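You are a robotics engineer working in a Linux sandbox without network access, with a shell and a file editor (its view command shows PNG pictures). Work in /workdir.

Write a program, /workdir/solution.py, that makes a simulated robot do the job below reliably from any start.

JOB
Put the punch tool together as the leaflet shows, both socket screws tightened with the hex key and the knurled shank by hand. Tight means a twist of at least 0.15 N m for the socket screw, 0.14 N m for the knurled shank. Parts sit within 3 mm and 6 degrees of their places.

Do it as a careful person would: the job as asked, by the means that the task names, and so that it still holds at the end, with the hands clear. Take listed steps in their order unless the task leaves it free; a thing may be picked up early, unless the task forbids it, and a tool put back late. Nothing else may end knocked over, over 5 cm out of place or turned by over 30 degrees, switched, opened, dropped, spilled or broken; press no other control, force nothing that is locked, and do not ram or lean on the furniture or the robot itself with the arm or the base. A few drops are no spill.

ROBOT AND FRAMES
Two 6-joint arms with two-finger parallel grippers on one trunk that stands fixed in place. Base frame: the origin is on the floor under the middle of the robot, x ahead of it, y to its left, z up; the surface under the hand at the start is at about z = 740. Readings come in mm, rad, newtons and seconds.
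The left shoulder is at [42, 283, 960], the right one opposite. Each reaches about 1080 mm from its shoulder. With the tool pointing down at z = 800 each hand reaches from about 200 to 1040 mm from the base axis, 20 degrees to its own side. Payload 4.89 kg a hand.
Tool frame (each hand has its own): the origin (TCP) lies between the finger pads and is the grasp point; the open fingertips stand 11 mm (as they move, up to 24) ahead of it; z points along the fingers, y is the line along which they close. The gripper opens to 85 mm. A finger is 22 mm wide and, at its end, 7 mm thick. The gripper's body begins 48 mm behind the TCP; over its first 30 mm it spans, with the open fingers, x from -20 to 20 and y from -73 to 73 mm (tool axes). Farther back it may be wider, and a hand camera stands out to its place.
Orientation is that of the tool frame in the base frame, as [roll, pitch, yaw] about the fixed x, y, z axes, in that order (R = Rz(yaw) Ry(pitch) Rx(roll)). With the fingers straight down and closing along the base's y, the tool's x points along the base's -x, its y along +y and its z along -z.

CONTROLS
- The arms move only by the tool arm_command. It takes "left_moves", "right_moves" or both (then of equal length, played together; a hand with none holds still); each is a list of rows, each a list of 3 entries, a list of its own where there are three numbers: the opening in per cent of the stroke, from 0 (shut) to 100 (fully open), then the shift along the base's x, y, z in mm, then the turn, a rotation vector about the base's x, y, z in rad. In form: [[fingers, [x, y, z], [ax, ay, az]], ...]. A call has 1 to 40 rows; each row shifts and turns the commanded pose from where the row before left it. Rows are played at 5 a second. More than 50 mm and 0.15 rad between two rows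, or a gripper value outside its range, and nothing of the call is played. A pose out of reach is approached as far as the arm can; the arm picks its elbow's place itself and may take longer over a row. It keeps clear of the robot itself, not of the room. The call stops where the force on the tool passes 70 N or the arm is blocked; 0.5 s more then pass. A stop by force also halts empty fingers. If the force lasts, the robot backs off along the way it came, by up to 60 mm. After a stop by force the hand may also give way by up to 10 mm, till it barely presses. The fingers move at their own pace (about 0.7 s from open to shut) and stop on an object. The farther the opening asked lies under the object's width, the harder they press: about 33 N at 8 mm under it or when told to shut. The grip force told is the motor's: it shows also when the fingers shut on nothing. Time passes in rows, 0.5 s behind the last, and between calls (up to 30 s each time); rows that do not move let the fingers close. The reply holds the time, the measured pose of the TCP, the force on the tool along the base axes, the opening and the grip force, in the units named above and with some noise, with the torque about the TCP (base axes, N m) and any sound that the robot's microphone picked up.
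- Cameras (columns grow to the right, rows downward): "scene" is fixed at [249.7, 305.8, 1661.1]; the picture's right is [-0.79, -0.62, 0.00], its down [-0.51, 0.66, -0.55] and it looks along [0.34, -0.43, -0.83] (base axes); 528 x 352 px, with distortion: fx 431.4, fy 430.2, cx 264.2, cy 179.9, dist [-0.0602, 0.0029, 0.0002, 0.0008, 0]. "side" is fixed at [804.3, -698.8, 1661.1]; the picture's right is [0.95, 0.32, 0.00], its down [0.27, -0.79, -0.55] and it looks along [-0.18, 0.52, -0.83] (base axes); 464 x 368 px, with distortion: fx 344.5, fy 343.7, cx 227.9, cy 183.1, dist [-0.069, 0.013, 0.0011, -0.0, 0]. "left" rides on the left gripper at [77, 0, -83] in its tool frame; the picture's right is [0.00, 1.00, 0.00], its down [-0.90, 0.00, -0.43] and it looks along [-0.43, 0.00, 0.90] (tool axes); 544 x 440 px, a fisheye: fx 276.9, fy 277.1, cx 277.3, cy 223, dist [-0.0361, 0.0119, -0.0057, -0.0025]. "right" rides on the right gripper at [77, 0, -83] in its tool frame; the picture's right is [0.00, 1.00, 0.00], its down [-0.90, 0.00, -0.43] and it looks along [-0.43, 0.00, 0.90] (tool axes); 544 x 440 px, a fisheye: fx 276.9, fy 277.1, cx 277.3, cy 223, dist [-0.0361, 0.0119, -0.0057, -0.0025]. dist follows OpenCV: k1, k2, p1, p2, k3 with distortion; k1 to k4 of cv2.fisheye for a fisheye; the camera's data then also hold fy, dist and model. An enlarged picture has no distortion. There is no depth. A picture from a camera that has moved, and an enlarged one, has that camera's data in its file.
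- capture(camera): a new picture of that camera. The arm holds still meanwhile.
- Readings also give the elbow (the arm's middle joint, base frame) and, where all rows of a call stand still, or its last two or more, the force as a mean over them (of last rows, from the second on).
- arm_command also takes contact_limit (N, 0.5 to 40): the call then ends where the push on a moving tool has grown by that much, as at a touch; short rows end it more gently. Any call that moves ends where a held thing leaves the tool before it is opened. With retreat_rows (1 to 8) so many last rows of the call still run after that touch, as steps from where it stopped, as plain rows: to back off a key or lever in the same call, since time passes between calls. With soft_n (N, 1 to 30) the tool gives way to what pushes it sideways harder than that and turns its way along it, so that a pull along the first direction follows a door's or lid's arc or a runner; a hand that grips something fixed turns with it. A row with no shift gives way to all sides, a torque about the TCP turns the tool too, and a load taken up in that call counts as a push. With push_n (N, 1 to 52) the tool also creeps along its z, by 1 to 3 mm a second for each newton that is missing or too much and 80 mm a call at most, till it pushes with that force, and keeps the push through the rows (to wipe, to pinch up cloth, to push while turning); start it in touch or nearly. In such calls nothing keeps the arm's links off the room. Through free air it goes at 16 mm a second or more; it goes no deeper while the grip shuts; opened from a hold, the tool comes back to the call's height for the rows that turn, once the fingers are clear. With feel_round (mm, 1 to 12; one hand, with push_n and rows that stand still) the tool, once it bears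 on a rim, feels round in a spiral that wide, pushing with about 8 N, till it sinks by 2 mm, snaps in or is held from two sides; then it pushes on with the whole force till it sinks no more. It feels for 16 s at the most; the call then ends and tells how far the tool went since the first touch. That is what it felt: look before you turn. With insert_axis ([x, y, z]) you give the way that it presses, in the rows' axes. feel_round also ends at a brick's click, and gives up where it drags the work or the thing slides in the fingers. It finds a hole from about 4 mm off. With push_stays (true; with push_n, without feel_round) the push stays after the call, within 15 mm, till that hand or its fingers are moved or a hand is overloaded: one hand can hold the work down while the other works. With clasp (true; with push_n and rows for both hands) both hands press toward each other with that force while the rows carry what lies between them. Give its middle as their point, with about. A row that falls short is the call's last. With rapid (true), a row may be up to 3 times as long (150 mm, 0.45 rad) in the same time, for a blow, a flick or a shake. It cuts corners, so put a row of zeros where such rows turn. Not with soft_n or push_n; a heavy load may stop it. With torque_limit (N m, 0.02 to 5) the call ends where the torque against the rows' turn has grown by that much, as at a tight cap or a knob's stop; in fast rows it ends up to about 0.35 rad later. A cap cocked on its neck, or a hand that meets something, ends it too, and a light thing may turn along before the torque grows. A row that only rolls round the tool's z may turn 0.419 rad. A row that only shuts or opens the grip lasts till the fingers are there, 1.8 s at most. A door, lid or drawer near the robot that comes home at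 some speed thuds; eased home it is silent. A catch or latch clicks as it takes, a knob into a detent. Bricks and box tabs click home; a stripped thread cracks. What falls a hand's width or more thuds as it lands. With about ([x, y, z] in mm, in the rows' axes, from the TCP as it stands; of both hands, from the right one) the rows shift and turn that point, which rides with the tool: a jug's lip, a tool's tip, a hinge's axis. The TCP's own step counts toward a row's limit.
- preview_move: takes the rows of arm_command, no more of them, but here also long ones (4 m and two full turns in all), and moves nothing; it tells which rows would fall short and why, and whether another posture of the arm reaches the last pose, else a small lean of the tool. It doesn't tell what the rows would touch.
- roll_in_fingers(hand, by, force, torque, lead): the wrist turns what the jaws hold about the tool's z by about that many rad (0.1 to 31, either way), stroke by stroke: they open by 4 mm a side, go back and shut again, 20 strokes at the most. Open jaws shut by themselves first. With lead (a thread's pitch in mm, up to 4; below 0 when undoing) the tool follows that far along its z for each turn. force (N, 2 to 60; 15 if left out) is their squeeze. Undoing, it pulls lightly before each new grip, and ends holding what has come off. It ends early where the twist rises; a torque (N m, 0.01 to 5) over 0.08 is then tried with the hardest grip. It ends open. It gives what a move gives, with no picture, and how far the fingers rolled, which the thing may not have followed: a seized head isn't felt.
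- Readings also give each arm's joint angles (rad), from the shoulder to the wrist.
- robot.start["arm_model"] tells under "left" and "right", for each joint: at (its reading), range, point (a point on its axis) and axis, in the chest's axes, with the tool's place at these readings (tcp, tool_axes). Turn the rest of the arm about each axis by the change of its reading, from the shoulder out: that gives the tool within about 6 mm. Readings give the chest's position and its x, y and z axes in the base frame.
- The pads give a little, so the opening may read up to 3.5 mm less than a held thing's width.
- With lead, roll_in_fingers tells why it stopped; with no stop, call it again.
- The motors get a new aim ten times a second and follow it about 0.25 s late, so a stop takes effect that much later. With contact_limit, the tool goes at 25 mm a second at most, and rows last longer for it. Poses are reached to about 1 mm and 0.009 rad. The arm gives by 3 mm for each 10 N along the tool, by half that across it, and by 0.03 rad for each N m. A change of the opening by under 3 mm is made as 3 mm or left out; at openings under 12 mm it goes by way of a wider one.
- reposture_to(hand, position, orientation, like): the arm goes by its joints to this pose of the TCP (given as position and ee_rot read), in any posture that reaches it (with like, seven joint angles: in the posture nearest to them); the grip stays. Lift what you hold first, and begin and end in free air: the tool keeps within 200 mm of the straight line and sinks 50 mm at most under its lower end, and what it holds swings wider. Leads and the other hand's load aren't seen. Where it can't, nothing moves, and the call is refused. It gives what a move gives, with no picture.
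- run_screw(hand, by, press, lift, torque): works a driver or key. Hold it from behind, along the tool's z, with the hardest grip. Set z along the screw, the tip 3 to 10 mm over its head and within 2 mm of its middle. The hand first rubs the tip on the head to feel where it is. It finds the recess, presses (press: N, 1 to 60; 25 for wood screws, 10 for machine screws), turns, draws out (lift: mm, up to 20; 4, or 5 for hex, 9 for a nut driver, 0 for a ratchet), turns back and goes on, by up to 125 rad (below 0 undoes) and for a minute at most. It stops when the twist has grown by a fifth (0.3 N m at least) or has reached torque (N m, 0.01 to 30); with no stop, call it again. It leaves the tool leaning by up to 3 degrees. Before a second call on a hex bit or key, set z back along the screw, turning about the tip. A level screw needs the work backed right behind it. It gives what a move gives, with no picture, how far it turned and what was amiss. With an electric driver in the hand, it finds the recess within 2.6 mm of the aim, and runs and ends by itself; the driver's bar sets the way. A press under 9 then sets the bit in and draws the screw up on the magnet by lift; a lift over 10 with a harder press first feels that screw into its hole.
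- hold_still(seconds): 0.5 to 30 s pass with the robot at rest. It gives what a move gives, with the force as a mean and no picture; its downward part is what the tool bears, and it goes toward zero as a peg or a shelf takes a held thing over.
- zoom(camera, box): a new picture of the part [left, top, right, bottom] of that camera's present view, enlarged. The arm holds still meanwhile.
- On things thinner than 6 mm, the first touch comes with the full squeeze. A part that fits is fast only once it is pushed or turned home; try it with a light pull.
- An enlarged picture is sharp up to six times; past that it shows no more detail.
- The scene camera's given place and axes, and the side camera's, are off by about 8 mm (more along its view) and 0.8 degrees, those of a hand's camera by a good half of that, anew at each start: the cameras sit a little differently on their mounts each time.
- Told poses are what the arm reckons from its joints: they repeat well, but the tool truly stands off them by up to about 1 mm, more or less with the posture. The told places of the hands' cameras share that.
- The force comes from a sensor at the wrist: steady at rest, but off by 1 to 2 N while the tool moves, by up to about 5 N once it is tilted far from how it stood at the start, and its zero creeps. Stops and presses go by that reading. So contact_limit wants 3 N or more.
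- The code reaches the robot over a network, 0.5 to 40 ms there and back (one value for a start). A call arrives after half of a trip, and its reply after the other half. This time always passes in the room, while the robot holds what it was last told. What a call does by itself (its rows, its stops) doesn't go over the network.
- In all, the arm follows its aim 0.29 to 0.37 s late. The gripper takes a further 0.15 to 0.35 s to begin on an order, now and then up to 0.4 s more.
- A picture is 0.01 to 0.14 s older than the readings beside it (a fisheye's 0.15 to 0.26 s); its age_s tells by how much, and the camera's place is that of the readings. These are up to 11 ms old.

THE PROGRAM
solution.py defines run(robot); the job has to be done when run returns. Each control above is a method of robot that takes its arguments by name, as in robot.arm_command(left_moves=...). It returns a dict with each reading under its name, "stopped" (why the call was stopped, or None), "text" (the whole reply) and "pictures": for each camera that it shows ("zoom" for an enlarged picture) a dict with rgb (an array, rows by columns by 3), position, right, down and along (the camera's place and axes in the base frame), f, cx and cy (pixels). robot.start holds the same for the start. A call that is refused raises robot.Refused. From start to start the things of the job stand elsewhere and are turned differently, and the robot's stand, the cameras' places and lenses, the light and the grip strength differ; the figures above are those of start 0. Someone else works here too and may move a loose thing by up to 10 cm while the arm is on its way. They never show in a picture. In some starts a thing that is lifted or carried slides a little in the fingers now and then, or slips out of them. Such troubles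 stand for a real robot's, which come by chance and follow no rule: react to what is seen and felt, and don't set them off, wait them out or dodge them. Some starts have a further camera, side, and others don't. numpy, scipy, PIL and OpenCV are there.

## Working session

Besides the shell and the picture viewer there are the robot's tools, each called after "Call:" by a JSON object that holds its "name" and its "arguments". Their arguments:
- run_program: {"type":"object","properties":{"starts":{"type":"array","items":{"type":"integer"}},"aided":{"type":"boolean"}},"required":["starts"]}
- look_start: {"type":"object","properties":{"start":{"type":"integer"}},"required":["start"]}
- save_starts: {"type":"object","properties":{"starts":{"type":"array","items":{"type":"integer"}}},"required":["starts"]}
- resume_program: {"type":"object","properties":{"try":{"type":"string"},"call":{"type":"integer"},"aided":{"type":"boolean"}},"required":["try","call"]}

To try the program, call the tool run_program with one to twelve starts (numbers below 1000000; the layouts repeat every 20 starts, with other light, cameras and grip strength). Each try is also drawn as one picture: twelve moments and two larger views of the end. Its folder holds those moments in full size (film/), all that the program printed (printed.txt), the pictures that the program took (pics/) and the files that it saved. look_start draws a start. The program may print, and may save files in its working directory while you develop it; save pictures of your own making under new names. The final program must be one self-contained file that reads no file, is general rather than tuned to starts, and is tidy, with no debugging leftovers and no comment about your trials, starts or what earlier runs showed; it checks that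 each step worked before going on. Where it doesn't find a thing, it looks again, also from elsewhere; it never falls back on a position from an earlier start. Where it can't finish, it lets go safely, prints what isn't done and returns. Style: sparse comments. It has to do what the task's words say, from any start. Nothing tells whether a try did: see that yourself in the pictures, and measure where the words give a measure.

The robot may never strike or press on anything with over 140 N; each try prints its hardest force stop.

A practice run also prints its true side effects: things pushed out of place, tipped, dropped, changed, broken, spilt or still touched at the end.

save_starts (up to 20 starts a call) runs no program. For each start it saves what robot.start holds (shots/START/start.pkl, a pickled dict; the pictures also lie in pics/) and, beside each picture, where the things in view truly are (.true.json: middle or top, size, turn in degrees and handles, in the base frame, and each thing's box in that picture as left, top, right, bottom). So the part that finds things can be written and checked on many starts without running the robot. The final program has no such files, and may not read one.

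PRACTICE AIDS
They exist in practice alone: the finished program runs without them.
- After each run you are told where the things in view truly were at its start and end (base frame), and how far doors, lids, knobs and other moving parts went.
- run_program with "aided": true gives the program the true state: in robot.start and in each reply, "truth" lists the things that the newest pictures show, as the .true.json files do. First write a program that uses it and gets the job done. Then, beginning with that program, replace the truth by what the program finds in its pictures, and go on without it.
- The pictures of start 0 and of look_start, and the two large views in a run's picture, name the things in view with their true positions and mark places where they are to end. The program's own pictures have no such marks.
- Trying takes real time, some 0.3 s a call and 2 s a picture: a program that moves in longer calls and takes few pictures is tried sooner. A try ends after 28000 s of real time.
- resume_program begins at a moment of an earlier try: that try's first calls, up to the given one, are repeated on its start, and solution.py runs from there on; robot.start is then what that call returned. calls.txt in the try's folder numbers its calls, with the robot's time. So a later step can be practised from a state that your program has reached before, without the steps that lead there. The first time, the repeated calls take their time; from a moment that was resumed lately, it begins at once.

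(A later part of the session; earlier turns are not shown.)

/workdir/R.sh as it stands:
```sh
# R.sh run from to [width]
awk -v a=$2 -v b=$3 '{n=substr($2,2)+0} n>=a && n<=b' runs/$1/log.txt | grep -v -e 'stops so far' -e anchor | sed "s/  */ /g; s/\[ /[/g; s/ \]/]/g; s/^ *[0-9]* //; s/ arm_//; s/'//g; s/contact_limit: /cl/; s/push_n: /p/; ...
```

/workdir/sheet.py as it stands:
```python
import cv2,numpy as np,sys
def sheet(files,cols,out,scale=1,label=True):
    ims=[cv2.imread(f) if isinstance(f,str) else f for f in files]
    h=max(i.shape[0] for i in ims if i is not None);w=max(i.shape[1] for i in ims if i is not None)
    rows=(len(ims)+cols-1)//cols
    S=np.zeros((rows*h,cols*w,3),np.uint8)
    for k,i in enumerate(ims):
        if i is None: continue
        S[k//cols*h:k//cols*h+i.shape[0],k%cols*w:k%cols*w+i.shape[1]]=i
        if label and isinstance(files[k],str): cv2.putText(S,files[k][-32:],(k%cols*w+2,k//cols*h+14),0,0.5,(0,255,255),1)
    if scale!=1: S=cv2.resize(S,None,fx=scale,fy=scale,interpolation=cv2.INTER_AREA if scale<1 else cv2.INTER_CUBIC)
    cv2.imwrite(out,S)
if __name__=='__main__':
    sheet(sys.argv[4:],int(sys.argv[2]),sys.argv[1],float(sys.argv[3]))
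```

Call:
{"name": "run_program", "arguments": {"starts": [80,82,88,92,93,94,95,96,98,99]}}

```text
start 80: the program ran to its end; ended at 1589 s after 690 calls; force stops 0; side effects: none; picture: runs/023_start80/film.png
truly, at the start (base frame, mm): stripper plate middle [845.0, 180.0, 749.0], turned 64.0 degrees; punch bar middle [701.0, -429.0, 766.0], turned -87.0 degrees; head plate middle [762.0, -430.0, 769.0], turned -90.0 degrees; guide pillar middle [715.0, 190.0, 809.0], turned -90.0 degrees; dowel pin middle [665.0, 190.0, 773.0], turned -90.0 degrees; die button middle [461.0, -83.0, 752.0], turned 170.0 degrees; die spring middle [400.0, -408.0, 760.0], turned 86.0 degrees; guide bush middle [758.0, -243.0, 752.0], turned -33.0 degrees; round punch middle [750.0, -9.0, 765.0], turned -62.0 degrees; guide pillar middle [715.0, 140.0, 809.0], turned -90.0 degrees; dowel pin middle [665.0, 140.0, 773.0], turned -90.0 degrees; die button middle [586.0, -328.0, 752.0], turned -8.0 degrees; die spring middle [733.0, -176.0, 760.0], turned -19.0 degrees; guide bush middle [512.0, -476.0, 752.0], turned 11.0 degrees; round punch middle [714.0, -75.0, 765.0], turned 80.0 degrees; socket screw middle [672.0, -8.0, 752.0], turned -69.0 degrees
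truly, at the end (base frame, mm): stripper plate middle [613.0, -149.0, 777.0], turned -90.0 degrees; punch bar middle [601.0, -149.0, 819.0], turned 90.0 degrees; head plate middle [601.0, -149.0, 842.0], turned 90.0 degrees; guide pillar middle [600.0, -67.0, 800.0], turned -123.0 degrees; dowel pin middle [628.0, -197.0, 773.0], turned -120.0 degrees; die button middle [600.0, -197.0, 766.0], turned 132.0 degrees; die spring middle [600.0, -67.0, 788.0], turned 117.0 degrees; guide bush middle [600.0, -67.0, 821.0], turned -2.0 degrees; round punch middle [600.0, -101.0, 808.0], turned -116.0 degrees; guide pillar middle [600.0, -231.0, 800.0], turned 168.0 degrees; dowel pin middle [628.0, -101.0, 773.0], turned -121.0 degrees; die button middle [601.0, -101.0, 766.0], turned 21.0 degrees; die spring middle [601.0, -231.0, 788.0], turned 10.0 degrees; guide bush middle [600.0, -231.0, 821.0], turned 43.0 degrees; round punch middle [600.0, -197.0, 808.0], turned 36.0 degrees; socket screw middle [628.0, -131.0, 777.0], turned 55.0 degrees
Trying again: the round punch slipped out of the fingers.
The punch tool is put together.

start 82: the program ran to its end; ended at 1594 s after 698 calls; force stops 0; side effects: none; picture: runs/023_start82/film.png
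truly, at the start (base frame, mm): stripper plate middle [441.0, 2.0, 749.0], turned 149.0 degrees; punch bar middle [698.0, -430.0, 766.0], turned -90.0 degrees; head plate middle [753.0, -431.0, 769.0], turned -87.0 degrees; guide pillar middle [715.0, 190.0, 809.0], turned -90.0 degrees; dowel pin middle [665.0, 190.0, 773.0], turned -90.0 degrees; die button middle [595.0, -312.0, 752.0], turned 54.0 degrees; die spring middle [754.0, -145.0, 760.0], turned -45.0 degrees; guide bush middle [435.0, -414.0, 752.0], turned -83.0 degrees; round punch middle [798.0, 58.0, 765.0], turned 42.0 degrees; guide pillar middle [715.0, 140.0, 809.0], turned -90.0 degrees; dowel pin middle [665.0, 140.0, 773.0], turned -90.0 degrees; die button middle [561.0, -433.0, 752.0], turned 85.0 degrees; die spring middle [702.0, -197.0, 760.0], turned -47.0 degrees; guide bush middle [465.0, -178.0, 752.0], turned 18.0 degrees; round punch middle [798.0, -46.0, 765.0], turned 146.0 degrees; socket screw middle [670.0, 7.0, 757.0], turned -125.0 degrees
truly, at the end (base frame, mm): stripper plate middle [613.0, -151.0, 777.0], turned -90.0 degrees; punch bar middle [601.0, -151.0, 819.0], turned 90.0 degrees; head plate middle [601.0, -151.0, 842.0], turned 90.0 degrees; guide pillar middle [600.0, -233.0, 800.0], turned -180.0 degrees; dowel pin middle [628.0, -199.0, 773.0], turned -120.0 degrees; die button middle [600.0, -199.0, 766.0], turned 82.0 degrees; die spring middle [601.0, -68.0, 788.0], turned -16.0 degrees; guide bush middle [602.0, -69.0, 821.0], turned -66.0 degrees; round punch middle [600.0, -103.0, 808.0], turned -4.0 degrees; guide pillar middle [601.0, -69.0, 800.0], turned -124.0 degrees; dowel pin middle [628.0, -103.0, 773.0], turned -119.0 degrees; die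 button middle [601.0, -102.0, 766.0], turned 116.0 degrees; die spring middle [599.0, -233.0, 788.0], turned -2.0 degrees; guide bush middle [600.0, -233.0, 821.0], turned 46.0 degrees; round punch middle [600.0, -199.0, 808.0], turned 101.0 degrees; socket screw middle [628.0, -132.0, 777.0], turned 92.0 degrees
The punch tool is put together.

start 88: the program ran to its end; ended at 1562 s after 710 calls; force stops 0; side effects: none; picture: runs/023_start88/film.png
truly, at the start (base frame, mm): stripper plate middle [681.0, -90.0, 749.0], turned -107.0 degrees; punch bar middle [648.0, -280.0, 766.0], turned -90.0 degrees; head plate middle [699.0, -280.0, 769.0], turned -92.0 degrees; guide pillar middle [665.0, 340.0, 809.0], turned -90.0 degrees; dowel pin middle [615.0, 340.0, 773.0], turned -90.0 degrees; die button middle [715.0, 14.0, 752.0], turned 136.0 degrees; die spring middle [472.0, -350.0, 760.0], turned 94.0 degrees; guide bush middle [397.0, 3.0, 752.0], turned -176.0 degrees; round punch middle [760.0, 266.0, 765.0], turned 138.0 degrees; guide pillar middle [665.0, 290.0, 809.0], turned -90.0 degrees; dowel pin middle [615.0, 290.0, 773.0], turned -90.0 degrees; die button middle [545.0, 145.0, 752.0], turned 158.0 degrees; die spring middle [561.0, -291.0, 760.0], turned -92.0 degrees; guide bush middle [783.0, -262.0, 752.0], turned 51.0 degrees; round punch middle [748.0, 220.0, 765.0], turned -74.0 degrees; socket screw middle [705.0, 267.0, 745.0], turned 115.0 degrees
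truly, at the end (base frame, mm): stripper plate middle [563.0, 0.0, 777.0], turned -90.0 degrees; punch bar middle [551.0, -1.0, 819.0], turned -90.0 degrees; head plate middle [551.0, 0.0, 842.0], turned -89.0 degrees; guide pillar middle [550.0, 82.0, 800.0], turned -124.0 degrees; dowel pin middle [578.0, 48.0, 773.0], turned -122.0 degrees; die button middle [551.0, 48.0, 766.0], turned 167.0 degrees; die spring middle [551.0, 82.0, 788.0], turned 121.0 degrees; guide bush middle [551.0, 82.0, 821.0], turned -147.0 degrees; round punch middle [551.0, 48.0, 808.0], turned 104.0 degrees; guide pillar middle [550.0, -82.0, 800.0], turned 169.0 degrees; dowel pin middle [578.0, -48.0, 773.0], turned -121.0 degrees; die button middle [550.0, -48.0, 766.0], turned 127.0 degrees; die spring middle [550.0, -82.0, 788.0], turned -64.0 degrees; guide bush middle [551.0, -82.0, 821.0], turned 6.0 degrees; round punch middle [551.0, -48.0, 808.0], turned -125.0 degrees; socket screw middle [578.0, 18.0, 777.0], turned -14.0 degrees
The punch tool is put together.

start 92: the program ran to its end; ended at 1587 s after 713 calls; force stops 0; side effects: none; picture: runs/023_start92/film.png
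truly, at the start (base frame, mm): stripper plate middle [521.0, -119.0, 749.0], turned -89.0 degrees; punch bar middle [698.0, -430.0, 766.0], turned -90.0 degrees; head plate middle [762.0, -430.0, 769.0], turned -90.0 degrees; guide pillar middle [715.0, 190.0, 809.0], turned -90.0 degrees; dowel pin middle [665.0, 190.0, 773.0], turned -90.0 degrees; die button middle [444.0, -219.0, 752.0], turned -157.0 degrees; die spring middle [764.0, -171.0, 760.0], turned -128.0 degrees; guide bush middle [640.0, -559.0, 752.0], turned 14.0 degrees; round punch middle [781.0, 93.0, 765.0], turned -65.0 degrees; guide pillar middle [715.0, 140.0, 809.0], turned -90.0 degrees; dowel pin middle [665.0, 140.0, 773.0], turned -90.0 degrees; die button middle [732.0, -229.0, 752.0], turned 6.0 degrees; die spring middle [433.0, -77.0, 760.0], turned -87.0 degrees; guide bush middle [421.0, -423.0, 752.0], turned -179.0 degrees; round punch middle [792.0, 45.0, 765.0], turned 63.0 degrees; socket screw middle [665.0, 90.0, 771.0], turned -90.0 degrees
truly, at the end (base frame, mm): stripper plate middle [613.0, -151.0, 777.0], turned -90.0 degrees; punch bar middle [601.0, -151.0, 819.0], turned -91.0 degrees; head plate middle [601.0, -152.0, 842.0], turned -90.0 degrees; guide pillar middle [601.0, -69.0, 800.0], turned -124.0 degrees; dowel pin middle [628.0, -199.0, 773.0], turned -119.0 degrees; die button middle [600.0, -199.0, 766.0], turned -129.0 degrees; die spring middle [601.0, -69.0, 788.0], turned -98.0 degrees; guide bush middle [600.0, -233.0, 821.0], turned 42.0 degrees; round punch middle [600.0, -199.0, 808.0], turned -110.0 degrees; guide pillar middle [600.0, -233.0, 800.0], turned -134.0 degrees; dowel pin middle [628.0, -103.0, 773.0], turned -122.0 degrees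; die button middle [600.0, -103.0, 766.0], turned 7.0 degrees; die spring middle [600.0, -233.0, 788.0], turned -114.0 degrees; guide bush middle [602.0, -69.0, 821.0], turned -150.0 degrees; round punch middle [601.0, -103.0, 808.0], turned 17.0 degrees; socket screw middle [628.0, -169.0, 777.0], turned -135.0 degrees
Trying again: the socket screw slipped out of the fingers.
Trying again: the guide pillar slipped out of the fingers.
The punch tool is put together.

start 93: the program ran to its end; ended at 1863 s after 785 calls; force stops 0; side effects: none; picture: runs/023_start93/film.png
truly, at the start (base frame, mm): stripper plate middle [616.0, 193.0, 749.0], turned -116.0 degrees; punch bar middle [748.0, -280.0, 766.0], turned -90.0 degrees; head plate middle [808.0, -280.0, 769.0], turned -94.0 degrees; guide pillar middle [765.0, 340.0, 809.0], turned -90.0 degrees; dowel pin middle [715.0, 340.0, 773.0], turned -90.0 degrees; die button middle [741.0, -130.0, 752.0], turned 163.0 degrees; die spring middle [516.0, -70.0, 760.0], turned 138.0 degrees; guide bush middle [659.0, -233.0, 752.0], turned 171.0 degrees; round punch middle [841.0, 229.0, 765.0], turned 59.0 degrees; guide pillar middle [765.0, 290.0, 809.0], turned -90.0 degrees; dowel pin middle [715.0, 290.0, 773.0], turned -90.0 degrees; die button middle [759.0, -424.0, 752.0], turned 66.0 degrees; die spring middle [573.0, -323.0, 760.0], turned -113.0 degrees; guide bush middle [633.0, -160.0, 752.0], turned -151.0 degrees; round punch middle [753.0, 91.0, 765.0], turned 57.0 degrees; socket screw middle [715.0, 240.0, 771.0], turned -90.0 degrees
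truly, at the end (base frame, mm): stripper plate middle [662.0, -1.0, 777.0], turned -90.0 degrees; punch bar middle [650.0, -1.0, 819.0], turned -91.0 degrees; head plate middle [650.0, 0.0, 842.0], turned -91.0 degrees; guide pillar middle [649.0, -83.0, 800.0], turned 168.0 degrees; dowel pin middle [677.0, -49.0, 773.0], turned -122.0 degrees; die button middle [650.0, -49.0, 766.0], turned -174.0 degrees; die spring middle [649.0, -83.0, 788.0], turned 166.0 degrees; guide bush middle [651.0, 82.0, 821.0], turned -161.0 degrees; round punch middle [649.0, -49.0, 808.0], turned 11.0 degrees; guide pillar middle [651.0, 81.0, 800.0], turned -123.0 degrees; dowel pin middle [678.0, 47.0, 773.0], turned -123.0 degrees; die button middle [650.0, 47.0, 766.0], turned 97.0 degrees; die spring middle [650.0, 81.0, 788.0], turned -85.0 degrees; guide bush middle [648.0, -82.0, 821.0], turned -154.0 degrees; round punch middle [650.0, 47.0, 808.0], turned 26.0 degrees; socket screw middle [678.0, 18.0, 777.0], turned -138.0 degrees
The punch tool is put together.

start 94: the program ran to its end; ended at 1721 s after 762 calls; force stops 0; side effects: none; picture: runs/023_start94/film.png
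truly, at the start (base frame, mm): stripper plate middle [466.0, 46.0, 749.0], turned 121.0 degrees; punch bar middle [698.0, -380.0, 766.0], turned -90.0 degrees; head plate middle [762.0, -380.0, 769.0], turned -90.0 degrees; guide pillar middle [715.0, 240.0, 809.0], turned -90.0 degrees; dowel pin middle [665.0, 240.0, 773.0], turned -90.0 degrees; die button middle [447.0, -399.0, 752.0], turned 145.0 degrees; die spring middle [774.0, -227.0, 760.0], turned 165.0 degrees; guide bush middle [507.0, -302.0, 752.0], turned 180.0 degrees; round punch middle [751.0, 224.0, 765.0], turned 137.0 degrees; guide pillar middle [715.0, 190.0, 809.0], turned -90.0 degrees; dowel pin middle [665.0, 190.0, 773.0], turned -90.0 degrees; die button middle [719.0, -120.0, 752.0], turned -134.0 degrees; die spring middle [691.0, -248.0, 760.0], turned 83.0 degrees; guide bush middle [596.0, -391.0, 752.0], turned -123.0 degrees; round punch middle [750.0, 104.0, 765.0], turned 31.0 degrees; socket screw middle [608.0, 189.0, 745.0], turned 56.0 degrees
truly, at the end (base frame, mm): stripper plate middle [613.0, -101.0, 777.0], turned -90.0 degrees; punch bar middle [600.0, -100.0, 819.0], turned 89.0 degrees; head plate middle [599.0, -101.0, 843.0], turned 89.0 degrees; guide pillar middle [598.0, -182.0, 800.0], turned 168.0 degrees; dowel pin middle [628.0, -53.0, 773.0], turned -120.0 degrees; die button middle [600.0, -149.0, 766.0], turned 176.0 degrees; die spring middle [599.0, -182.0, 788.0], turned -165.0 degrees; guide bush middle [601.0, -18.0, 821.0], turned -151.0 degrees; round punch middle [599.0, -149.0, 808.0], turned 92.0 degrees; guide pillar middle [601.0, -18.0, 800.0], turned -124.0 degrees; dowel pin middle [628.0, -149.0, 773.0], turned -122.0 degrees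; die button middle [600.0, -52.0, 766.0], turned -103.0 degrees; die spring middle [601.0, -18.0, 788.0], turned 172.0 degrees; guide bush middle [597.0, -183.0, 821.0], turned -95.0 degrees; round punch middle [600.0, -53.0, 808.0], turned -14.0 degrees; socket screw middle [628.0, -118.0, 777.0], turned 23.0 degrees
The punch tool is put together.

start 95: the program ran to its end; ended at 2419 s after 1076 calls; force stops 0; side effects: none; picture: runs/023_start95/film.png
truly, at the start (base frame, mm): stripper plate middle [332.0, -79.0, 749.0], turned -21.0 degrees; punch bar middle [648.0, -430.0, 766.0], turned -90.0 degrees; head plate middle [712.0, -430.0, 769.0], turned -90.0 degrees; guide pillar middle [665.0, 190.0, 809.0], turned -90.0 degrees; dowel pin middle [615.0, 190.0, 773.0], turned -90.0 degrees; die button middle [506.0, -449.0, 752.0], turned -117.0 degrees; die spring middle [667.0, -125.0, 760.0], turned 177.0 degrees; guide bush middle [877.0, -389.0, 752.0], turned -41.0 degrees; round punch middle [741.0, 68.0, 765.0], turned -91.0 degrees; guide pillar middle [665.0, 140.0, 809.0], turned -90.0 degrees; dowel pin middle [615.0, 140.0, 773.0], turned -90.0 degrees; die button middle [705.0, -209.0, 752.0], turned -64.0 degrees; die spring middle [528.0, -500.0, 760.0], turned -78.0 degrees; guide bush middle [416.0, -561.0, 752.0], turned 103.0 degrees; round punch middle [698.0, -41.0, 765.0], turned -143.0 degrees; socket screw middle [615.0, 90.0, 771.0], turned -90.0 degrees
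truly, at the end (base frame, mm): stripper plate middle [555.0, -141.0, 777.0], turned -87.0 degrees; punch bar middle [648.0, -430.0, 766.0], turned -90.0 degrees; head plate middle [712.0, -430.0, 769.0], turned -90.0 degrees; guide pillar middle [665.0, 190.0, 809.0], turned -90.0 degrees; dowel pin middle [572.0, -189.0, 774.0], turned -118.0 degrees; die button middle [545.0, -190.0, 766.0], turned -34.0 degrees; die spring middle [667.0, -125.0, 760.0], turned 177.0 degrees; guide bush middle [877.0, -389.0, 752.0], turned -41.0 degrees; round punch middle [741.0, 68.0, 765.0], turned -91.0 degrees; guide pillar middle [665.0, 140.0, 809.0], turned -90.0 degrees; dowel pin middle [568.0, -93.0, 773.0], turned -119.0 degrees; die button middle [540.0, -95.0, 766.0], turned -98.0 degrees; die spring middle [528.0, -500.0, 760.0], turned -78.0 degrees; guide bush middle [416.0, -561.0, 752.0], turned 103.0 degrees; round punch middle [698.0, -41.0, 765.0], turned -143.0 degrees; socket screw middle [571.0, -159.0, 785.0], turned 132.0 degrees
Trying again: the die button slipped out of the fingers.
Stopped: the socket screws do not get tight. Not done: socket screw, guide pillar, guide pillar, die spring, die spring, guide bush, guide bush, punch bar, round punch, round punch, head plate, knurled shank.

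start 96: the program ran to its end; ended at 1381 s after 600 calls; force stops 0; side effects: none; picture: runs/023_start96/film.png
truly, at the start (base frame, mm): stripper plate middle [442.0, 119.0, 749.0], turned 71.0 degrees; punch bar middle [698.0, -330.0, 766.0], turned -90.0 degrees; head plate middle [752.0, -333.0, 769.0], turned -91.0 degrees; guide pillar middle [715.0, 290.0, 809.0], turned -90.0 degrees; dowel pin middle [665.0, 290.0, 773.0], turned -90.0 degrees; die button middle [482.0, -132.0, 752.0], turned -4.0 degrees; die spring middle [635.0, -414.0, 760.0], turned 54.0 degrees; guide bush middle [482.0, 17.0, 752.0], turned -63.0 degrees; round punch middle [742.0, 175.0, 765.0], turned 69.0 degrees; guide pillar middle [715.0, 240.0, 809.0], turned -90.0 degrees; dowel pin middle [665.0, 240.0, 773.0], turned -90.0 degrees; die button middle [688.0, -23.0, 752.0], turned 121.0 degrees; die spring middle [443.0, -424.0, 760.0], turned -174.0 degrees; guide bush middle [619.0, -357.0, 752.0], turned 95.0 degrees; round punch middle [736.0, 40.0, 765.0], turned -71.0 degrees; socket screw middle [621.0, 170.0, 745.0], turned 12.0 degrees
truly, at the end (base frame, mm): stripper plate middle [613.0, -50.0, 777.0], turned -90.0 degrees; punch bar middle [600.0, -50.0, 819.0], turned -91.0 degrees; head plate middle [600.0, -50.0, 842.0], turned -90.0 degrees; guide pillar middle [599.0, -132.0, 800.0], turned -169.0 degrees; dowel pin middle [628.0, -2.0, 773.0], turned -120.0 degrees; die button middle [601.0, -98.0, 766.0], turned 27.0 degrees; die spring middle [600.0, 32.0, 788.0], turned 85.0 degrees; guide bush middle [601.0, 32.0, 821.0], turned -94.0 degrees; round punch middle [600.0, -2.0, 808.0], turned 80.0 degrees; guide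 pillar middle [600.0, 32.0, 800.0], turned -102.0 degrees; dowel pin middle [628.0, -98.0, 773.0], turned -122.0 degrees; die button middle [601.0, -2.0, 766.0], turned 145.0 degrees; die spring middle [599.0, -132.0, 788.0], turned -146.0 degrees; guide bush middle [599.0, -132.0, 821.0], turned 125.0 degrees; round punch middle [600.0, -98.0, 808.0], turned -107.0 degrees; socket screw middle [628.0, -32.0, 777.0], turned 130.0 degrees
The punch tool is put together.

start 98: the program ran to its end; ended at 93 s after 48 calls; force stops 0; side effects: none; picture: runs/023_start98/film.png
truly, at the start (base frame, mm): stripper plate middle [458.0, -185.0, 749.0], turned -83.0 degrees; punch bar middle [648.0, -430.0, 766.0], turned -90.0 degrees; head plate middle [701.0, -427.0, 769.0], turned -89.0 degrees; guide pillar middle [665.0, 190.0, 809.0], turned -90.0 degrees; dowel pin middle [615.0, 190.0, 773.0], turned -90.0 degrees; die button middle [361.0, -139.0, 752.0], turned -16.0 degrees; die spring middle [320.0, -360.0, 760.0], turned 134.0 degrees; guide bush middle [577.0, -369.0, 752.0], turned -121.0 degrees; round punch middle [704.0, -1.0, 765.0], turned 129.0 degrees; guide pillar middle [665.0, 140.0, 809.0], turned -90.0 degrees; dowel pin middle [615.0, 140.0, 773.0], turned -90.0 degrees; die button middle [517.0, -477.0, 752.0], turned 116.0 degrees; die spring middle [746.0, -143.0, 760.0], turned -163.0 degrees; guide bush middle [550.0, -302.0, 752.0], turned -114.0 degrees; round punch middle [718.0, -35.0, 765.0], turned -118.0 degrees; socket screw middle [615.0, 90.0, 771.0], turned -90.0 degrees
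truly, at the end (base frame, mm): stripper plate middle [458.0, -185.0, 749.0], turned -83.0 degrees; punch bar middle [648.0, -430.0, 766.0], turned -90.0 degrees; head plate middle [701.0, -427.0, 769.0], turned -89.0 degrees; guide pillar middle [665.0, 190.0, 809.0], turned -90.0 degrees; dowel pin middle [615.0, 190.0, 773.0], turned -90.0 degrees; die button middle [361.0, -139.0, 752.0], turned -16.0 degrees; die spring middle [320.0, -360.0, 760.0], turned 134.0 degrees; guide bush middle [577.0, -369.0, 752.0], turned -121.0 degrees; round punch middle [704.0, -1.0, 765.0], turned 129.0 degrees; guide pillar middle [665.0, 140.0, 809.0], turned -90.0 degrees; dowel pin middle [615.0, 140.0, 773.0], turned -90.0 degrees; die button middle [517.0, -477.0, 752.0], turned 116.0 degrees; die spring middle [746.0, -143.0, 760.0], turned -163.0 degrees; guide bush middle [550.0, -302.0, 752.0], turned -114.0 degrees; round punch middle [718.0, -35.0, 765.0], turned -118.0 degrees; socket screw middle [615.0, 90.0, 771.0], turned -90.0 degrees
Stopped: the base does not show clearly. Not done: dowel pin, dowel pin, die button, die button, stripper plate, socket screw, socket screw, guide pillar, guide pillar, die spring, die spring, guide bush, guide bush, punch bar, round punch, round punch, head plate, knurled shank.

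start 99: the program ran to its end; ended at 1741 s after 693 calls; force stops 1, the hardest at 70 N; side effects: none; picture: runs/023_start99/film.png
truly, at the start (base frame, mm): stripper plate middle [480.0, 41.0, 749.0], turned 115.0 degrees; punch bar middle [698.0, -330.0, 766.0], turned -90.0 degrees; head plate middle [762.0, -330.0, 769.0], turned -90.0 degrees; guide pillar middle [715.0, 290.0, 809.0], turned -90.0 degrees; dowel pin middle [665.0, 290.0, 773.0], turned -90.0 degrees; die button middle [697.0, -34.0, 752.0], turned 141.0 degrees; die spring middle [602.0, 139.0, 760.0], turned -8.0 degrees; guide bush middle [696.0, -476.0, 752.0], turned 161.0 degrees; round punch middle [784.0, 174.0, 765.0], turned -47.0 degrees; guide pillar middle [715.0, 240.0, 809.0], turned -90.0 degrees; dowel pin middle [665.0, 240.0, 773.0], turned -90.0 degrees; die button middle [622.0, -254.0, 752.0], turned 130.0 degrees; die spring middle [579.0, -347.0, 760.0], turned 117.0 degrees; guide bush middle [770.0, -128.0, 752.0], turned -83.0 degrees; round punch middle [697.0, 66.0, 746.0], turned 16.0 degrees; socket screw middle [632.0, 198.0, 745.0], turned 165.0 degrees
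truly, at the end (base frame, mm): stripper plate middle [614.0, -51.0, 777.0], turned -90.0 degrees; punch bar middle [698.0, -330.0, 766.0], turned -90.0 degrees; head plate middle [762.0, -330.0, 769.0], turned -90.0 degrees; guide pillar middle [715.0, 290.0, 809.0], turned -90.0 degrees; dowel pin middle [628.0, -3.0, 773.0], turned -121.0 degrees; die button middle [601.0, -2.0, 766.0], turned 170.0 degrees; die spring middle [601.0, 139.0, 760.0], turned -8.0 degrees; guide bush middle [696.0, -476.0, 752.0], turned 161.0 degrees; round punch middle [784.0, 174.0, 765.0], turned -47.0 degrees; guide pillar middle [715.0, 240.0, 809.0], turned -90.0 degrees; dowel pin middle [628.0, -99.0, 773.0], turned -122.0 degrees; die button middle [601.0, -98.0, 766.0], turned 159.0 degrees; die spring middle [579.0, -347.0, 760.0], turned 117.0 degrees; guide bush middle [770.0, -128.0, 752.0], turned -83.0 degrees; round punch middle [697.0, 66.0, 746.0], turned 16.0 degrees; socket screw middle [628.0, -32.0, 785.0], turned 160.0 degrees
Stopped: the socket screws do not get tight. Not done: socket screw, guide pillar, guide pillar, die spring, die spring, guide bush, guide bush, punch bar, round punch, round punch, head plate, knurled shank.
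```

```bash
cd /workdir; python3 digest.py 023 | cut -c1-1000
```

```text
start80 exam0.44shank pick0.45screw gauge0.46bar | #188 screw drag; #192 screw look_again0; #211 screw set_down; #245 screw set_down; #337 key 8str; #402 key 9str; #413 key TEXT the left tool went since the first touch: [2.2, 0.5, -1.5]; #582 punch stopped in row 5 (left hand): the held thing left the tool; the commanded pose is now the ; #582 punch >recover the round punch slipped out of the fingers; #584 punch fell_intoFalse; #584 punch look_again0; #601 punch set_down; t1589 FINAL shank [ -7.3 1.5 101.4] 0.48 knurl 54/10 cpu 140
start82 exam0.44shank pick0.44screw gauge0.47pin | #190 screw set_down; #220 screw drag; #224 screw look_again0; #325 key 9str; #422 key 10str; #531 bush nopick s0.11; #531 bush look_again0; #655 shank set_down; t1594 FINAL shank [ -7.6 -0.5 100.9] 0.49 knurl 64/9 cpu 137
start88 exam0.45shank pick0.44screw gauge0.35pin | #195 screw set_down; #225 screw drag; #230 screw look_again0; #249 screw set_down; #346 key 9str; #430 key 8str; #517 spring nopick s0.07; #517 spring look_again0; t1562 FINAL shank [ -6.8 0.1 101.1] 0.48 knurl 35/8 cpu 136
start92 exam0.49shank pick0.43shank gauge0.46stripper | #168 stripper nopick s0.3; #168 stripper look_again0; #184 stripper nopick s0.29; #184 stripper look_again0; #231 screw stopped in row 3 (left hand): it sank and bears again, or is held from two sides; the comm; #231 screw TEXT the left tool went since the first touch: [0.2, -0.2, -0.1]; #248 screw stopped in row 5 (left hand): the held thing left the tool; the commanded pose is now the ; #248 screw >recover the socket screw slipped out of the fingers; #250 screw fell_intoFalse; #250 screw look_again0; #268 screw set_down; #359 key 8str; #413 key TEXT the left tool went since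 the first touch: [-0.5, 2.5, -0.7]; #448 key 9str; #462 key TEXT the left tool went since the first touch: [-0.7, 3.1, -2.1]; #477 pillar stopped in row 8 (left hand): the held thing left the tool; the commanded pose is now the ; #477 pillar >recover the guide pillar slipped out of the fingers; #479 pillar fell_intoFalse; #479 pillar look_again0; t1586 FINAL 
start93 exam0.4shank pick0.52screw gauge0.38shank | #211 screw stopped in row 3 (left hand): it sank and bears again, or is held from two sides; the comm; #211 screw TEXT the left tool went since the first touch: [-0.9, 0.7, -0.2]; #332 key 12str; #531 key 25str; t1862 FINAL shank [ -7.8 -0.3 102.3] 0.44 knurl 33/10 cpu 146
start94 exam0.44shank pick0.42shank gauge0.46shank | #207 screw lower2:19.81>19.88; #213 screw lower3:19.88>20.24; #219 screw lower4:20.24>4.87; #235 screw set_down; #386 key 18str; #504 key 14str; #723 shank set_down; t1720 FINAL shank [ -8.6 0. 101.5] 0.48 knurl 62/8 cpu 149
start95 exam0.52screw pick0.47screw gauge0.45key | #144 button stopped in row 6 (right hand): the held thing left the tool; the commanded pose is now the; #144 button >recover the die button slipped out of the fingers; #151 button fell_intoFalse; #151 button look_again0; #235 screw nopick s0.55; #235 screw look_again0; #253 screw set_down; #371 key TEXT the left tool went since the first touch: [2.7, 0.6, -1.2]; #473 key TEXT the left tool went since the first touch: [3.0, -0.3, -2.3]; #535 key TEXT the left tool went since the first touch: [2.4, 0.9, -1.3]; #695 key TEXT the left tool went since the first touch: [2.5, 0.5, -1.3]; #761 key TEXT the left tool went since the first touch: [2.2, 0.7, -1.7]; #881 key TEXT the left tool went since the first touch: [2.4, 0.4, -1.2]; #882 key lower2:1.59>0.79; #952 key TEXT the left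 tool went since the first touch: [2.4, 0.9, -1.3]; #953 key lower3:0.79>0.27; #1011 key TEXT the left tool went since the first touch: [2.4, 0.5, -1.6]; #1012 key 
start96 exam0.45shank pick0.42screw gauge0.41pin | #185 screw set_down; #295 key 8str; #348 key 8str; #517 punch stopped in row 3 (left hand): it sank and bears again, or is held from two sides; the comm; #517 punch TEXT the left tool went since the first touch: [-2.0, 1.7, -3.5]; #558 head TEXT the right tool went since the first touch: [0.5, 2.3, 0.0]; t1380 FINAL shank [ -8.1 -0. 101.3] 0.47 knurl 42/6 cpu 113
start98  | 
start99 exam0.42screw pick0.44screw gauge0.4pin | #172 stripper slid4.7/0.004/s0.47; #187 screw drag; #191 screw look_again0; #204 screw drag; #205 screw stopped in row 9 (left hand): the force on the tool passed its limit at 70 N (the readings; #209 screw look_again0; #227 screw set_down; #261 screw set_down; #684 key TEXT the left tool went since the first touch: [3.1, 0.9, -1.2]; t1740 FINAL cpu 174
```

```bash
cd /workdir && grep -n "anchor\|>fit\|>tighten" runs/023_start95/log.txt | head -32 | sed 's/  */ /g' | cut -d' ' -f2- | cut -c1-60 | paste -sd'|' ; sh R.sh 023_start95 230 256 150; cat strokes.py
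```

```text
80 #46 >fit <dowel pin [ 577.6 -196.9 754. ] z[0. 0. 1.]> 14|138 #61 anchor [0.9 0.1] 0.61|138 #61 anchor [0.8 0.7] 0.57|160 #75 >fit <dowel pin [ 577.4 -100.9 754. ] z[0. 0. 1.]> 1|186 #90 anchor [0.7 0.8] 0.61|186 #90 anchor [1.3 0.8] 0.54|210 #105 >fit <die button [ 549.6 -197. 754. ] z[0. 0. 1.]> |236 #119 anchor [-0.1 -0.1] 0.56|236 #119 anchor [-0.2 0. ] 0.44|259 #133 >fit <die button [ 549.4 -101. 754. ] z[0. 0. 1.]> |348 #174 anchor [-0.7 0. ] 0.57|348 #174 anchor [0.6 0.1] 0.48|372 #189 >fit <stripper plate [ 562.5 -148.9 768. ] z[0. 0. |400 #203 anchor [ 0.6 -1.3] 0.44|400 #203 anchor [0.7 0.8] 0.48|408 #208 >fit <socket screw [ 577.5 -166.9 767.5] z[0. 0. 1.|430 #221 anchor [1.4 1.4] 0.50|430 #221 anchor [1.4 0.7] 0.45|437 #225 >fit <socket screw [ 577.5 -130.9 767.5] z[0. 0. 1.|535 #271 anchor [0.1 0.6] 0.51|535 #271 anchor [1.3 0.7] 0.46|548 #279 >tighten (<socket screw [ 577.5 -166.9 767.5] z[0. |575 #293 anchor [-3.5 -2.4] 0.10|575 #293 anchor [-0.6 -2.1] 0.07|593 #299 anchor [-2.7 -2.8] 0.06|593 #299 anchor [ 1.4 -1.7] 0.08|596 #302 anchor [-2.4 -3.5] 0.09|596 #302 anchor [-0.3 -1.7] 0.08|620 #309 anchor [0.8 0.8] 0.49|620 #309 anchor [ 1.4 -0.8] 0.43|622 #312 anchor [0.6 0.8] 0.58|622 #312 anchor [ 1.4 -0.8] 0.44
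#230 . l 21 [657.1 -31. 821.5] F [-0.4 0.1 1.2] Tz 0.01 op 21.6 q-0.7 
#231 . l 12 {cl5} [657.2 -30.9 766.2] F [-0.3 0.4 0.9] Tz 0.01 op 21.6 q-0.7 
#232 search socket screw 1 d [0. 0.1 0.3] a 0.010 s 0.55
#233 . l 1 [657.3 -30.8 770.1] F [-1.4 1.2 7.9] Tz 0.02 op 0.0 q-0.7 
#234 . l 1 [657.1 -30.8 770.1] F [-0.2 0.4 0.3] Tz 0.02 op 22.1 q-0.7 
#235 . l 6 [657.6 -30.6 821.2] F [-0.6 0.2 0.] Tz 0.00 op 22.1 q-0.7 
#235 pick left <socket screw [655.7 -27.5 742.7] z[0.384 -0.911 0.151]> [657.1 -30.9 765.1] z[0.058 -0.139 -0.989] 7.80 14 = False
#235 >look_again 0
#236 . l 1 [657.1 -30.7 827.7] F [0. 0.3 0.5] Tz 0.00 op 22.1 q-0.7 
#237 . l 13 [646.2 -69.7 899.9] F [-0.1 0.4 0.3] Tz 0.01 op 85.2 q-1.6 
#239 . l 16 [684.6 -64.2 900.2] F [-0.5 0.1 0.5] Tz 0.01 op 85.2 q-0.2 
#241 . l 17 [684.1 -25.1 900.4] F [0. 0.4 0.2] Tz 0.01 op 85.2 q1.1 
#243 . l 16 [645.7 -18.7 899.8] F [0.2 0.3 0.3] Tz 0.01 op 85.2 q2.6 
#244 spotted <socket screw [662.6 -25.2 739.2] z[0.595 -0.789 0.155]> missing []
#244 look_again = None
#245 . l 16 [661.9 -49.5 830.9] F [-0.4 0.5 0.7] Tz 0.00 op 85.2 q1.3 
#247 . l 18 [662.8 -28. 831.1] F [-0.2 -0.1 0.3] Tz -0.01 op 85.2 q-0.3 
#248 search socket screw 2 d [0.1 0.4 3.6] a 0.009 s 0.52
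#248 search socket screw 2 d [1.2 1.1 6.3] a 0.186 s 0.27
#248 examine <socket screw [662.7 -24.8 742.8] z[0.588 -0.795 0.153]> 0.52
#248 plan_grasp left <socket screw [662.7 -24.8 742.8] z[0.588 -0.795 0.153]> = ([664.8 -27.7 765.2] z[0.091 -0.123 -0.988], 7.80, 14)
#249 . l 8 [664.6 -27.7 820.3] F [-0.6 0.4 1.5] Tz 0.01 op 21.1 q-0.5 
#250 . l 12 {cl5} [664.7 -27.2 765.4] F [-0.8 0.3 1.8] Tz 0.04 op 21.1 q-0.5 
#251 search socket screw 1 d [-0.2 0.4 -0.] a 0.012 s 0.53
#252 . l 1 [664.7 -27.1 765.5] F [-0.3 0.3 1.3] Tz 0.04 op 6.0 q-0.5 
#253 . l 5 [664.5 -27.4 790.5] F [-0.5 0.3 0.4] Tz 0.00 op 6.0 q-0.5 
#253 pick left <socket screw [662.7 -24.8 742.8] z[0.588 -0.795 0.153]> [664.8 -27.7 765.2] z[0.091 -0.123 -0.988] 7.80 14 = True
#253 insert left [577.5 -130.9 767.5] z[0. 0. 1.] 19.50 = None
#253 >set_down left
#253 plan_setting_down left = [476.1 63.9 766.2] z[0.068 -0.068 -0.995]
#254 . l 11 [475.4 64. 791.1] F [-0.4 0.8 1.2] Tz 0.01 op 6.0 q-0.3 
#255 . l 9 {cl4} [475.3 64.1 766.3] F [-0.4 0.1 1.] Tz 0.01 op 6.0 q-0.3 st 9 : the force on the tool changed by as much as was asked; the commanded p
#256 . l 1 [475.2 64. 766.4] F [-0.3 0. 1.3] Tz 0.01 op 16.1 q-0.3 
import sys,re,glob,numpy as np
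for d in sorted(sum([glob.glob(f'/workdir/runs/{a}*') for a in sys.argv[1:]],[])):
    o=[];z=None
    for l in open(d+'/log.txt'):
        t=re.sub(' +',' ',l).replace('[ ','[')
        if 'gauge <hex' in t: h=[float(x) for x in re.search(r'\[(.*?)\]',t)[1].split()]
        if "push_n" in t: z=float(re.search(r'\[(.*?)\]',t)[1].split()[2])
        if ' stroke ' in t: o.append('(%.0f,%.0f)%.1f%s'%(h[0],h[1],z-np.linalg.norm(h)-790,' T' if 'True' in t else ''))
        if ' pick ' in t and 'hex' in t: o.append('PICK')
    if o: print(d.split('start')[1],*o)
```

```bash
cd /workdir && sh R.sh 023_start95 268 294 170; python3 strokes.py 023 | cut -c1-620; python3 sheet.py /tmp/a.png 1 0.6 runs/023_start95/o0271_* runs/023_start95/o0293_*
```

```text
#268 . l 5 [498.8 42.4 793.8] F [-0.7 0.2 -0.8] Tz -0.03 op 12.7 q-0.2 
#268 pick left <socket screw [473. 67.6 742.] z[0.693 -0.702 0.165]> [498.9 41.4 767.9] z[-0.417 0.422 -0.805] 13 14 = True
#269 . l 18 [559.7 -119.9 839.4] F [-0.2 0.3 1.8] Tz 0.02 op 12.7 q0.1 
#271 search socket screw 2 d [-1.1 0.7 0.5] a 0.039 s 0.49
#271 gauge <socket screw [14.1 0. 41.4] z[-0.723 0.012 -0.691]>
#272 . l 4 [560. -121.2 829.4] F [-0.1 0.5 1.5] Tz -0.01 op 12.7 q0.1 
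#273 . l 5 {cl4} [559.9 -120.8 811.2] F [0.1 -0.2 4.5] Tz 0.05 op 12.7 q0.1 
#273 lower left [559.9 -120.8 811.2] z[0.632 -0.359 -0.687] 6.00 = 4.93
#274 . l 1 [559.8 -120.4 810.9] F [0.3 1.5 4.2] Tz 0.02 op 22.8 q0.1 
#275 . l 4 [559.4 -121.3 840.5] F [-0.7 0.4 1.3] Tz 0.01 op 22.8 q0.1 
#275 insert left [577.5 -130.9 767.5] z[0. 0. 1.] 19.50 = 4.93
#276 . l 13 [577.2 -130.7 839.3] F [-0.8 0.7 0.8] Tz 0.01 op 0.0 q0.6 
#277 . l 1 [577.3 -130.7 839.3] F [-1. 0.4 0.8] Tz 0.01 op 0.0 q0.6 
#278 . l 5 {cl5} [577. -130.8 826.] F [-0.4 0.4 1.8] Tz 0.04 op 0.0 q0.6 st 5 : the force on the tool changed by as much as was asked; the commanded pose now li
#279 . l 2 [576.9 -130.8 837.8] F [-0.7 0.3 0.1] Tz -0.02 op 0.0 q0.6 
#279 press left <socket screw [577.5 -130.9 767.5] z[0. 0. 1.]> 4.93 = -0.45
#279 fit = None
#279 >tighten (<socket screw [577.5 -166.9 767.5] z[0. 0. 1.]>, <socket screw [577.5 -130.9 767.5] z[0. 0. 1.]>)
#280 . l 2 [577.2 -131.1 928.6] F [-0.2 0. 0.2] Tz -0.01 op 0.0 q0.6 
#281 . l 14 [506.8 231.7 993.4] F [-0.7 0.1 0.6] Tz 0.00 op 85.2 q0.9 
#283 . l 18 [506.3 252.9 993.2] F [-0.4 -0.6 0.6] Tz 0.00 op 85.2 q-0.7 
#284 search hex key 2 d [2.7 -1.4 -0.6] a 0.022 s 0.63
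#284 examine <hex key [519.8 240.5 753.6] z[-0.02 0.015 1.]> 0.63
#284 search key stand 2 d [0.1 -0.3 -0.4] a 0.002 s 0.55
#284 plan_grasp left <hex key [519.8 240.5 753.6] z[-0.02 0.015 1.]> = ([517.2 242.4 883.6] z[0.02 -0.015 -1.], 18, 14)
#285 . l 12 [517.5 243.3 927.7] F [-0.8 0.3 0.4] Tz 0.01 op 32.4 q0.1 
#286 . l 9 {cl5} [516.9 242.9 884.] F [-0.7 0.1 1.4] Tz 0.03 op 32.4 q0.1 
#287 search hex key 1 d [1.6 0.2 0.3] a 0.007 s 0.63
#288 . l 1 [517. 242.8 884.3] F [-0.7 0.7 1.2] Tz 0.01 op 17.5 q0.1 
#289 . l 9 [517.2 243.1 933.9] F [-0.5 0.5 -0.5] Tz 0.01 op 17.5 q0.1 
#289 pick left <hex key [519.8 240.5 753.6] z[-0.02 0.015 1.]> [517.2 242.4 883.6] z[0.02 -0.015 -1.] 18 14 = True
#290 . l 15 [576.9 -165.8 942.8] F [-0.5 0.9 0.] Tz 0.01 op 17.5 q-0.0 
#291 . l 15 [577.9 -167.7 942.6] F [-0.3 0.2 -0.2] Tz 0.00 op 17.5 q2.8 
#293 search hex key 2 d [-0.7 1.8 1.9] a 0.013 s 0.63
#293 search blade 2 d [-0.1 -0.3 0.9] a 0.002 s 0.61
#293 gauge <hex key [-2.9 -0.2 127.7] z[0.005 0.01 -1.]>
#294 . l 5 [579.1 -168.2 931.4] F [-0.7 0.4 0.2] Tz 0.01 op 17.5 q2.8 
80 PICK (-0,-2)7.1 (-0,-1)5.9 (0,0)4.6 (1,0)3.8 (2,1)3.3 (3,2)2.2 (3,3)1.0 (3,14)0.2 T (4,25)7.3 (4,25)6.1 (4,26)5.0 (4,26)10.1 (4,26)3.9 (3,26)2.9 (2,27)2.0 (1,26)1.4 (1,27)0.4 T
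82 PICK (4,2)7.2 (7,-1)6.3 (9,-3)5.3 (10,-5)4.3 (12,-7)3.8 (14,-10)2.7 (18,-12)2.1 (20,-14)1.2 (24,-16)1.1 T (28,-17)7.5 PICK (3,1)6.8 (5,-0)5.6 (7,-2)4.8 (8,-4)4.5 (10,-6)3.1 (12,-9)3.0 (14,-12)1.7 (17,-14)1.1 (20,-16)1.0 T
88 PICK (0,-4)6.6 (-1,-5)6.2 (-4,-7)10.7 (-4,-7)4.0 (-6,-8)4.0 (-7,-10)2.6 (-9,-11)1.8 (-10,-13)0.8 (-11,-15)-0.1 T (-11,-26)6.6 (-12,-28)5.8 (-12,-29)4.7 PICK (2,-4)3.7 (1,-4)3.2 (0,-9)1.4 (-1,-10)0.5 (-1,-12)0.0 T
92 PICK (3,0)6.9 (3,-1)6.1 (3,-3)5.5 (4,-6)4.3 (4,-9)3.5 (6,-12)2.6 (8,-15)1.1 (9,-18)0.7 T (10,-20)7.0 (12,-23)6.6 (14,-24)5.6 (14,-26)10.6 (14,-26)4.7 (16,-27)3.9 (17,-28)2.8 PICK (2,-0)1.3 (3,-2)0.6 T
93 PICK (-3,-1)8.0 (-4,-1)5.8 (-5,-0)4.3 (-6,-0)3.9 (-8,0)3.5 (-10,0)6.9 (-10,0)6.0 (-10,-0)2.4 (-11,-1)1.5 (-12,-0)0.8 (-13,-1)-0.4 (-14,-0)-0.6 T PICK (-3,-1)6.3 (-4,-2)9.5 (-5,-2)10.8 (-5,-3)4.7 (-7,-3)7.8 (-8,-4)6.8 (-8,-5)4.2 (-8,-6)5.4 (-9,-7)3.9 (-10,-8)3.5 (-10,-9)7.8 (-11,-12)8.2 (-11,-15)8.0 (-12,-19)8.0 (-13,-21)4.8 (-13,-22)6.6 (-14,-22)4.3 (-14,-23)5.8 (-14,-23)4.7 (-15,-25)3.9 PICK (-4,-1)0.1 (-6,-1)3.3 (-7,-2)5.0 (-7,-2)-0.4 (-8,-3)-0.3 T
94 PICK (-4,-2)6.6 (-5,-0)5.5 (-4,1)5.2 (-6,2)10.1 (-6,1)8.5 (-5,1)9.8 (-6,0)9.8 (-6,0)3.2 (-6,2)6.4 (-7,1)8.3 (-6,1)8.2 (-6,1)2.6 (-7,2)7.6 (-7,2)7.0 (-8,1)1.3 (-8,3)0.4 (-10,4)5.3 (-10,3)0.2 T (-12,2)6.4 (-12,5)6.3 (-13,6)9.2 (-13,6)5.4 (-14,8)3.9 PICK (-5,-1)9.0 (-5,-0)8.8 (-5,-1)8.3 (-5,-1)7.2 (-5,-1)2.8 (-6,-1)1.9 (-8,-1)1.4 (-10,1)5.9 (-10,0)0.7 T
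95 PICK (-3,-0)-1.6 (-15,1)-2.9 PICK (-1,0)-1.3 (-12,-0)-5.0 (-15,-23)-2.9 PICK (-2,0)-2.6 (-12,2)-2.8 (-27,4)-2.8 PICK (-2,0)0.3 (-6,2)-0.9 (-16,5)-2.6 PICK (-1,0)-0.5 (-6,5)-0.1 (-13,4)-3.5 (-27,14)-2.2 PICK (-2,-11)-5.9 (-16,-11)-3.6 PICK (-3,-13)-3.0 (-22,-15)-1.2 PICK (-2,1)-0.4 (-11,1)-4.3 (-25,-20)-1.9 PICK (-2,1)-1.0 (-2,1)-1.3 (-8,6)-0.1 (-11,10)-1.2 (-22,12)0.6 PICK (-1,1)-1.6 (-8,7)0.2 (-10,3)-0.1 (-18,-14)-1.3 PICK (-3,0)-0.2 (-3,1)-0.0 (-13,-1)-3.1 (-18,-24)3.7 PICK (-2,1)-0.7 (-4,2)-0.6 (-7,-3)-2.7 (-11,-24)-2.6 (-22,-22)8.3 PICK (-1,-9)-5.5 (-4,-10)-2.5 (-26,-15)3.8 PICK (-2,1)-0.5 (-3,3)-0.5 (-7,0
96 PICK (0,2)6.5 (1,4)5.4 (3,5)4.5 (4,6)3.6 (5,8)2.2 (6,8)1.5 (8,9)0.4 (8,11)-0.2 T (9,12)6.1 (9,13)5.0 (9,14)4.2 (10,15)3.5 (11,16)2.6 (10,17)1.6 (11,18)-0.2 (11,18)0.0 T
99 PICK (-5,-4)13.0 (-5,-4)12.8 (-5,-5)12.8 (-5,-6)13.4 (-5,-6)12.9 (-4,-15)12.7 (-5,-17)12.9 (-4,-17)7.4 (-7,-15)12.0 (-6,-17)6.1 (-10,-16)11.1 (-8,-24)11.1 (-8,-24)5.8 (-11,-24)9.8 (-10,-24)10.1 (-10,-24)10.5 (-10,-26)10.2 (-9,-26)8.8 (-9,-26)9.9 (-8,-26)4.6 (-10,-25)9.2 (-10,-25)9.3 (-10,-25)9.1 (-10,-25)8.2 (-10,-26)8.0 (-11,-26)9.2 (-11,-27)8.7 (-11,-26)8.8 (-11,-27)6.9 (-10,-27)7.7 (-11,-27)8.8 (-11,-27)9.1 (-11,-27)9.0 (-11,-27)9.0 (-9,-27)8.8 (-9,-26)8.6 (-9,-27)9.2 (-9,-28)9.2 (-9,-27)7.7 (-9,-27)8.6 (-10,-28)8.5 (-9,-27)9.0 (-8,-27)7.6 (-7,-26)8.7 (-8,-26)7.5 (-7,-26)8.8 (-7,-26)8.8 (-7,-26)8.5 (-7,-26)
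```

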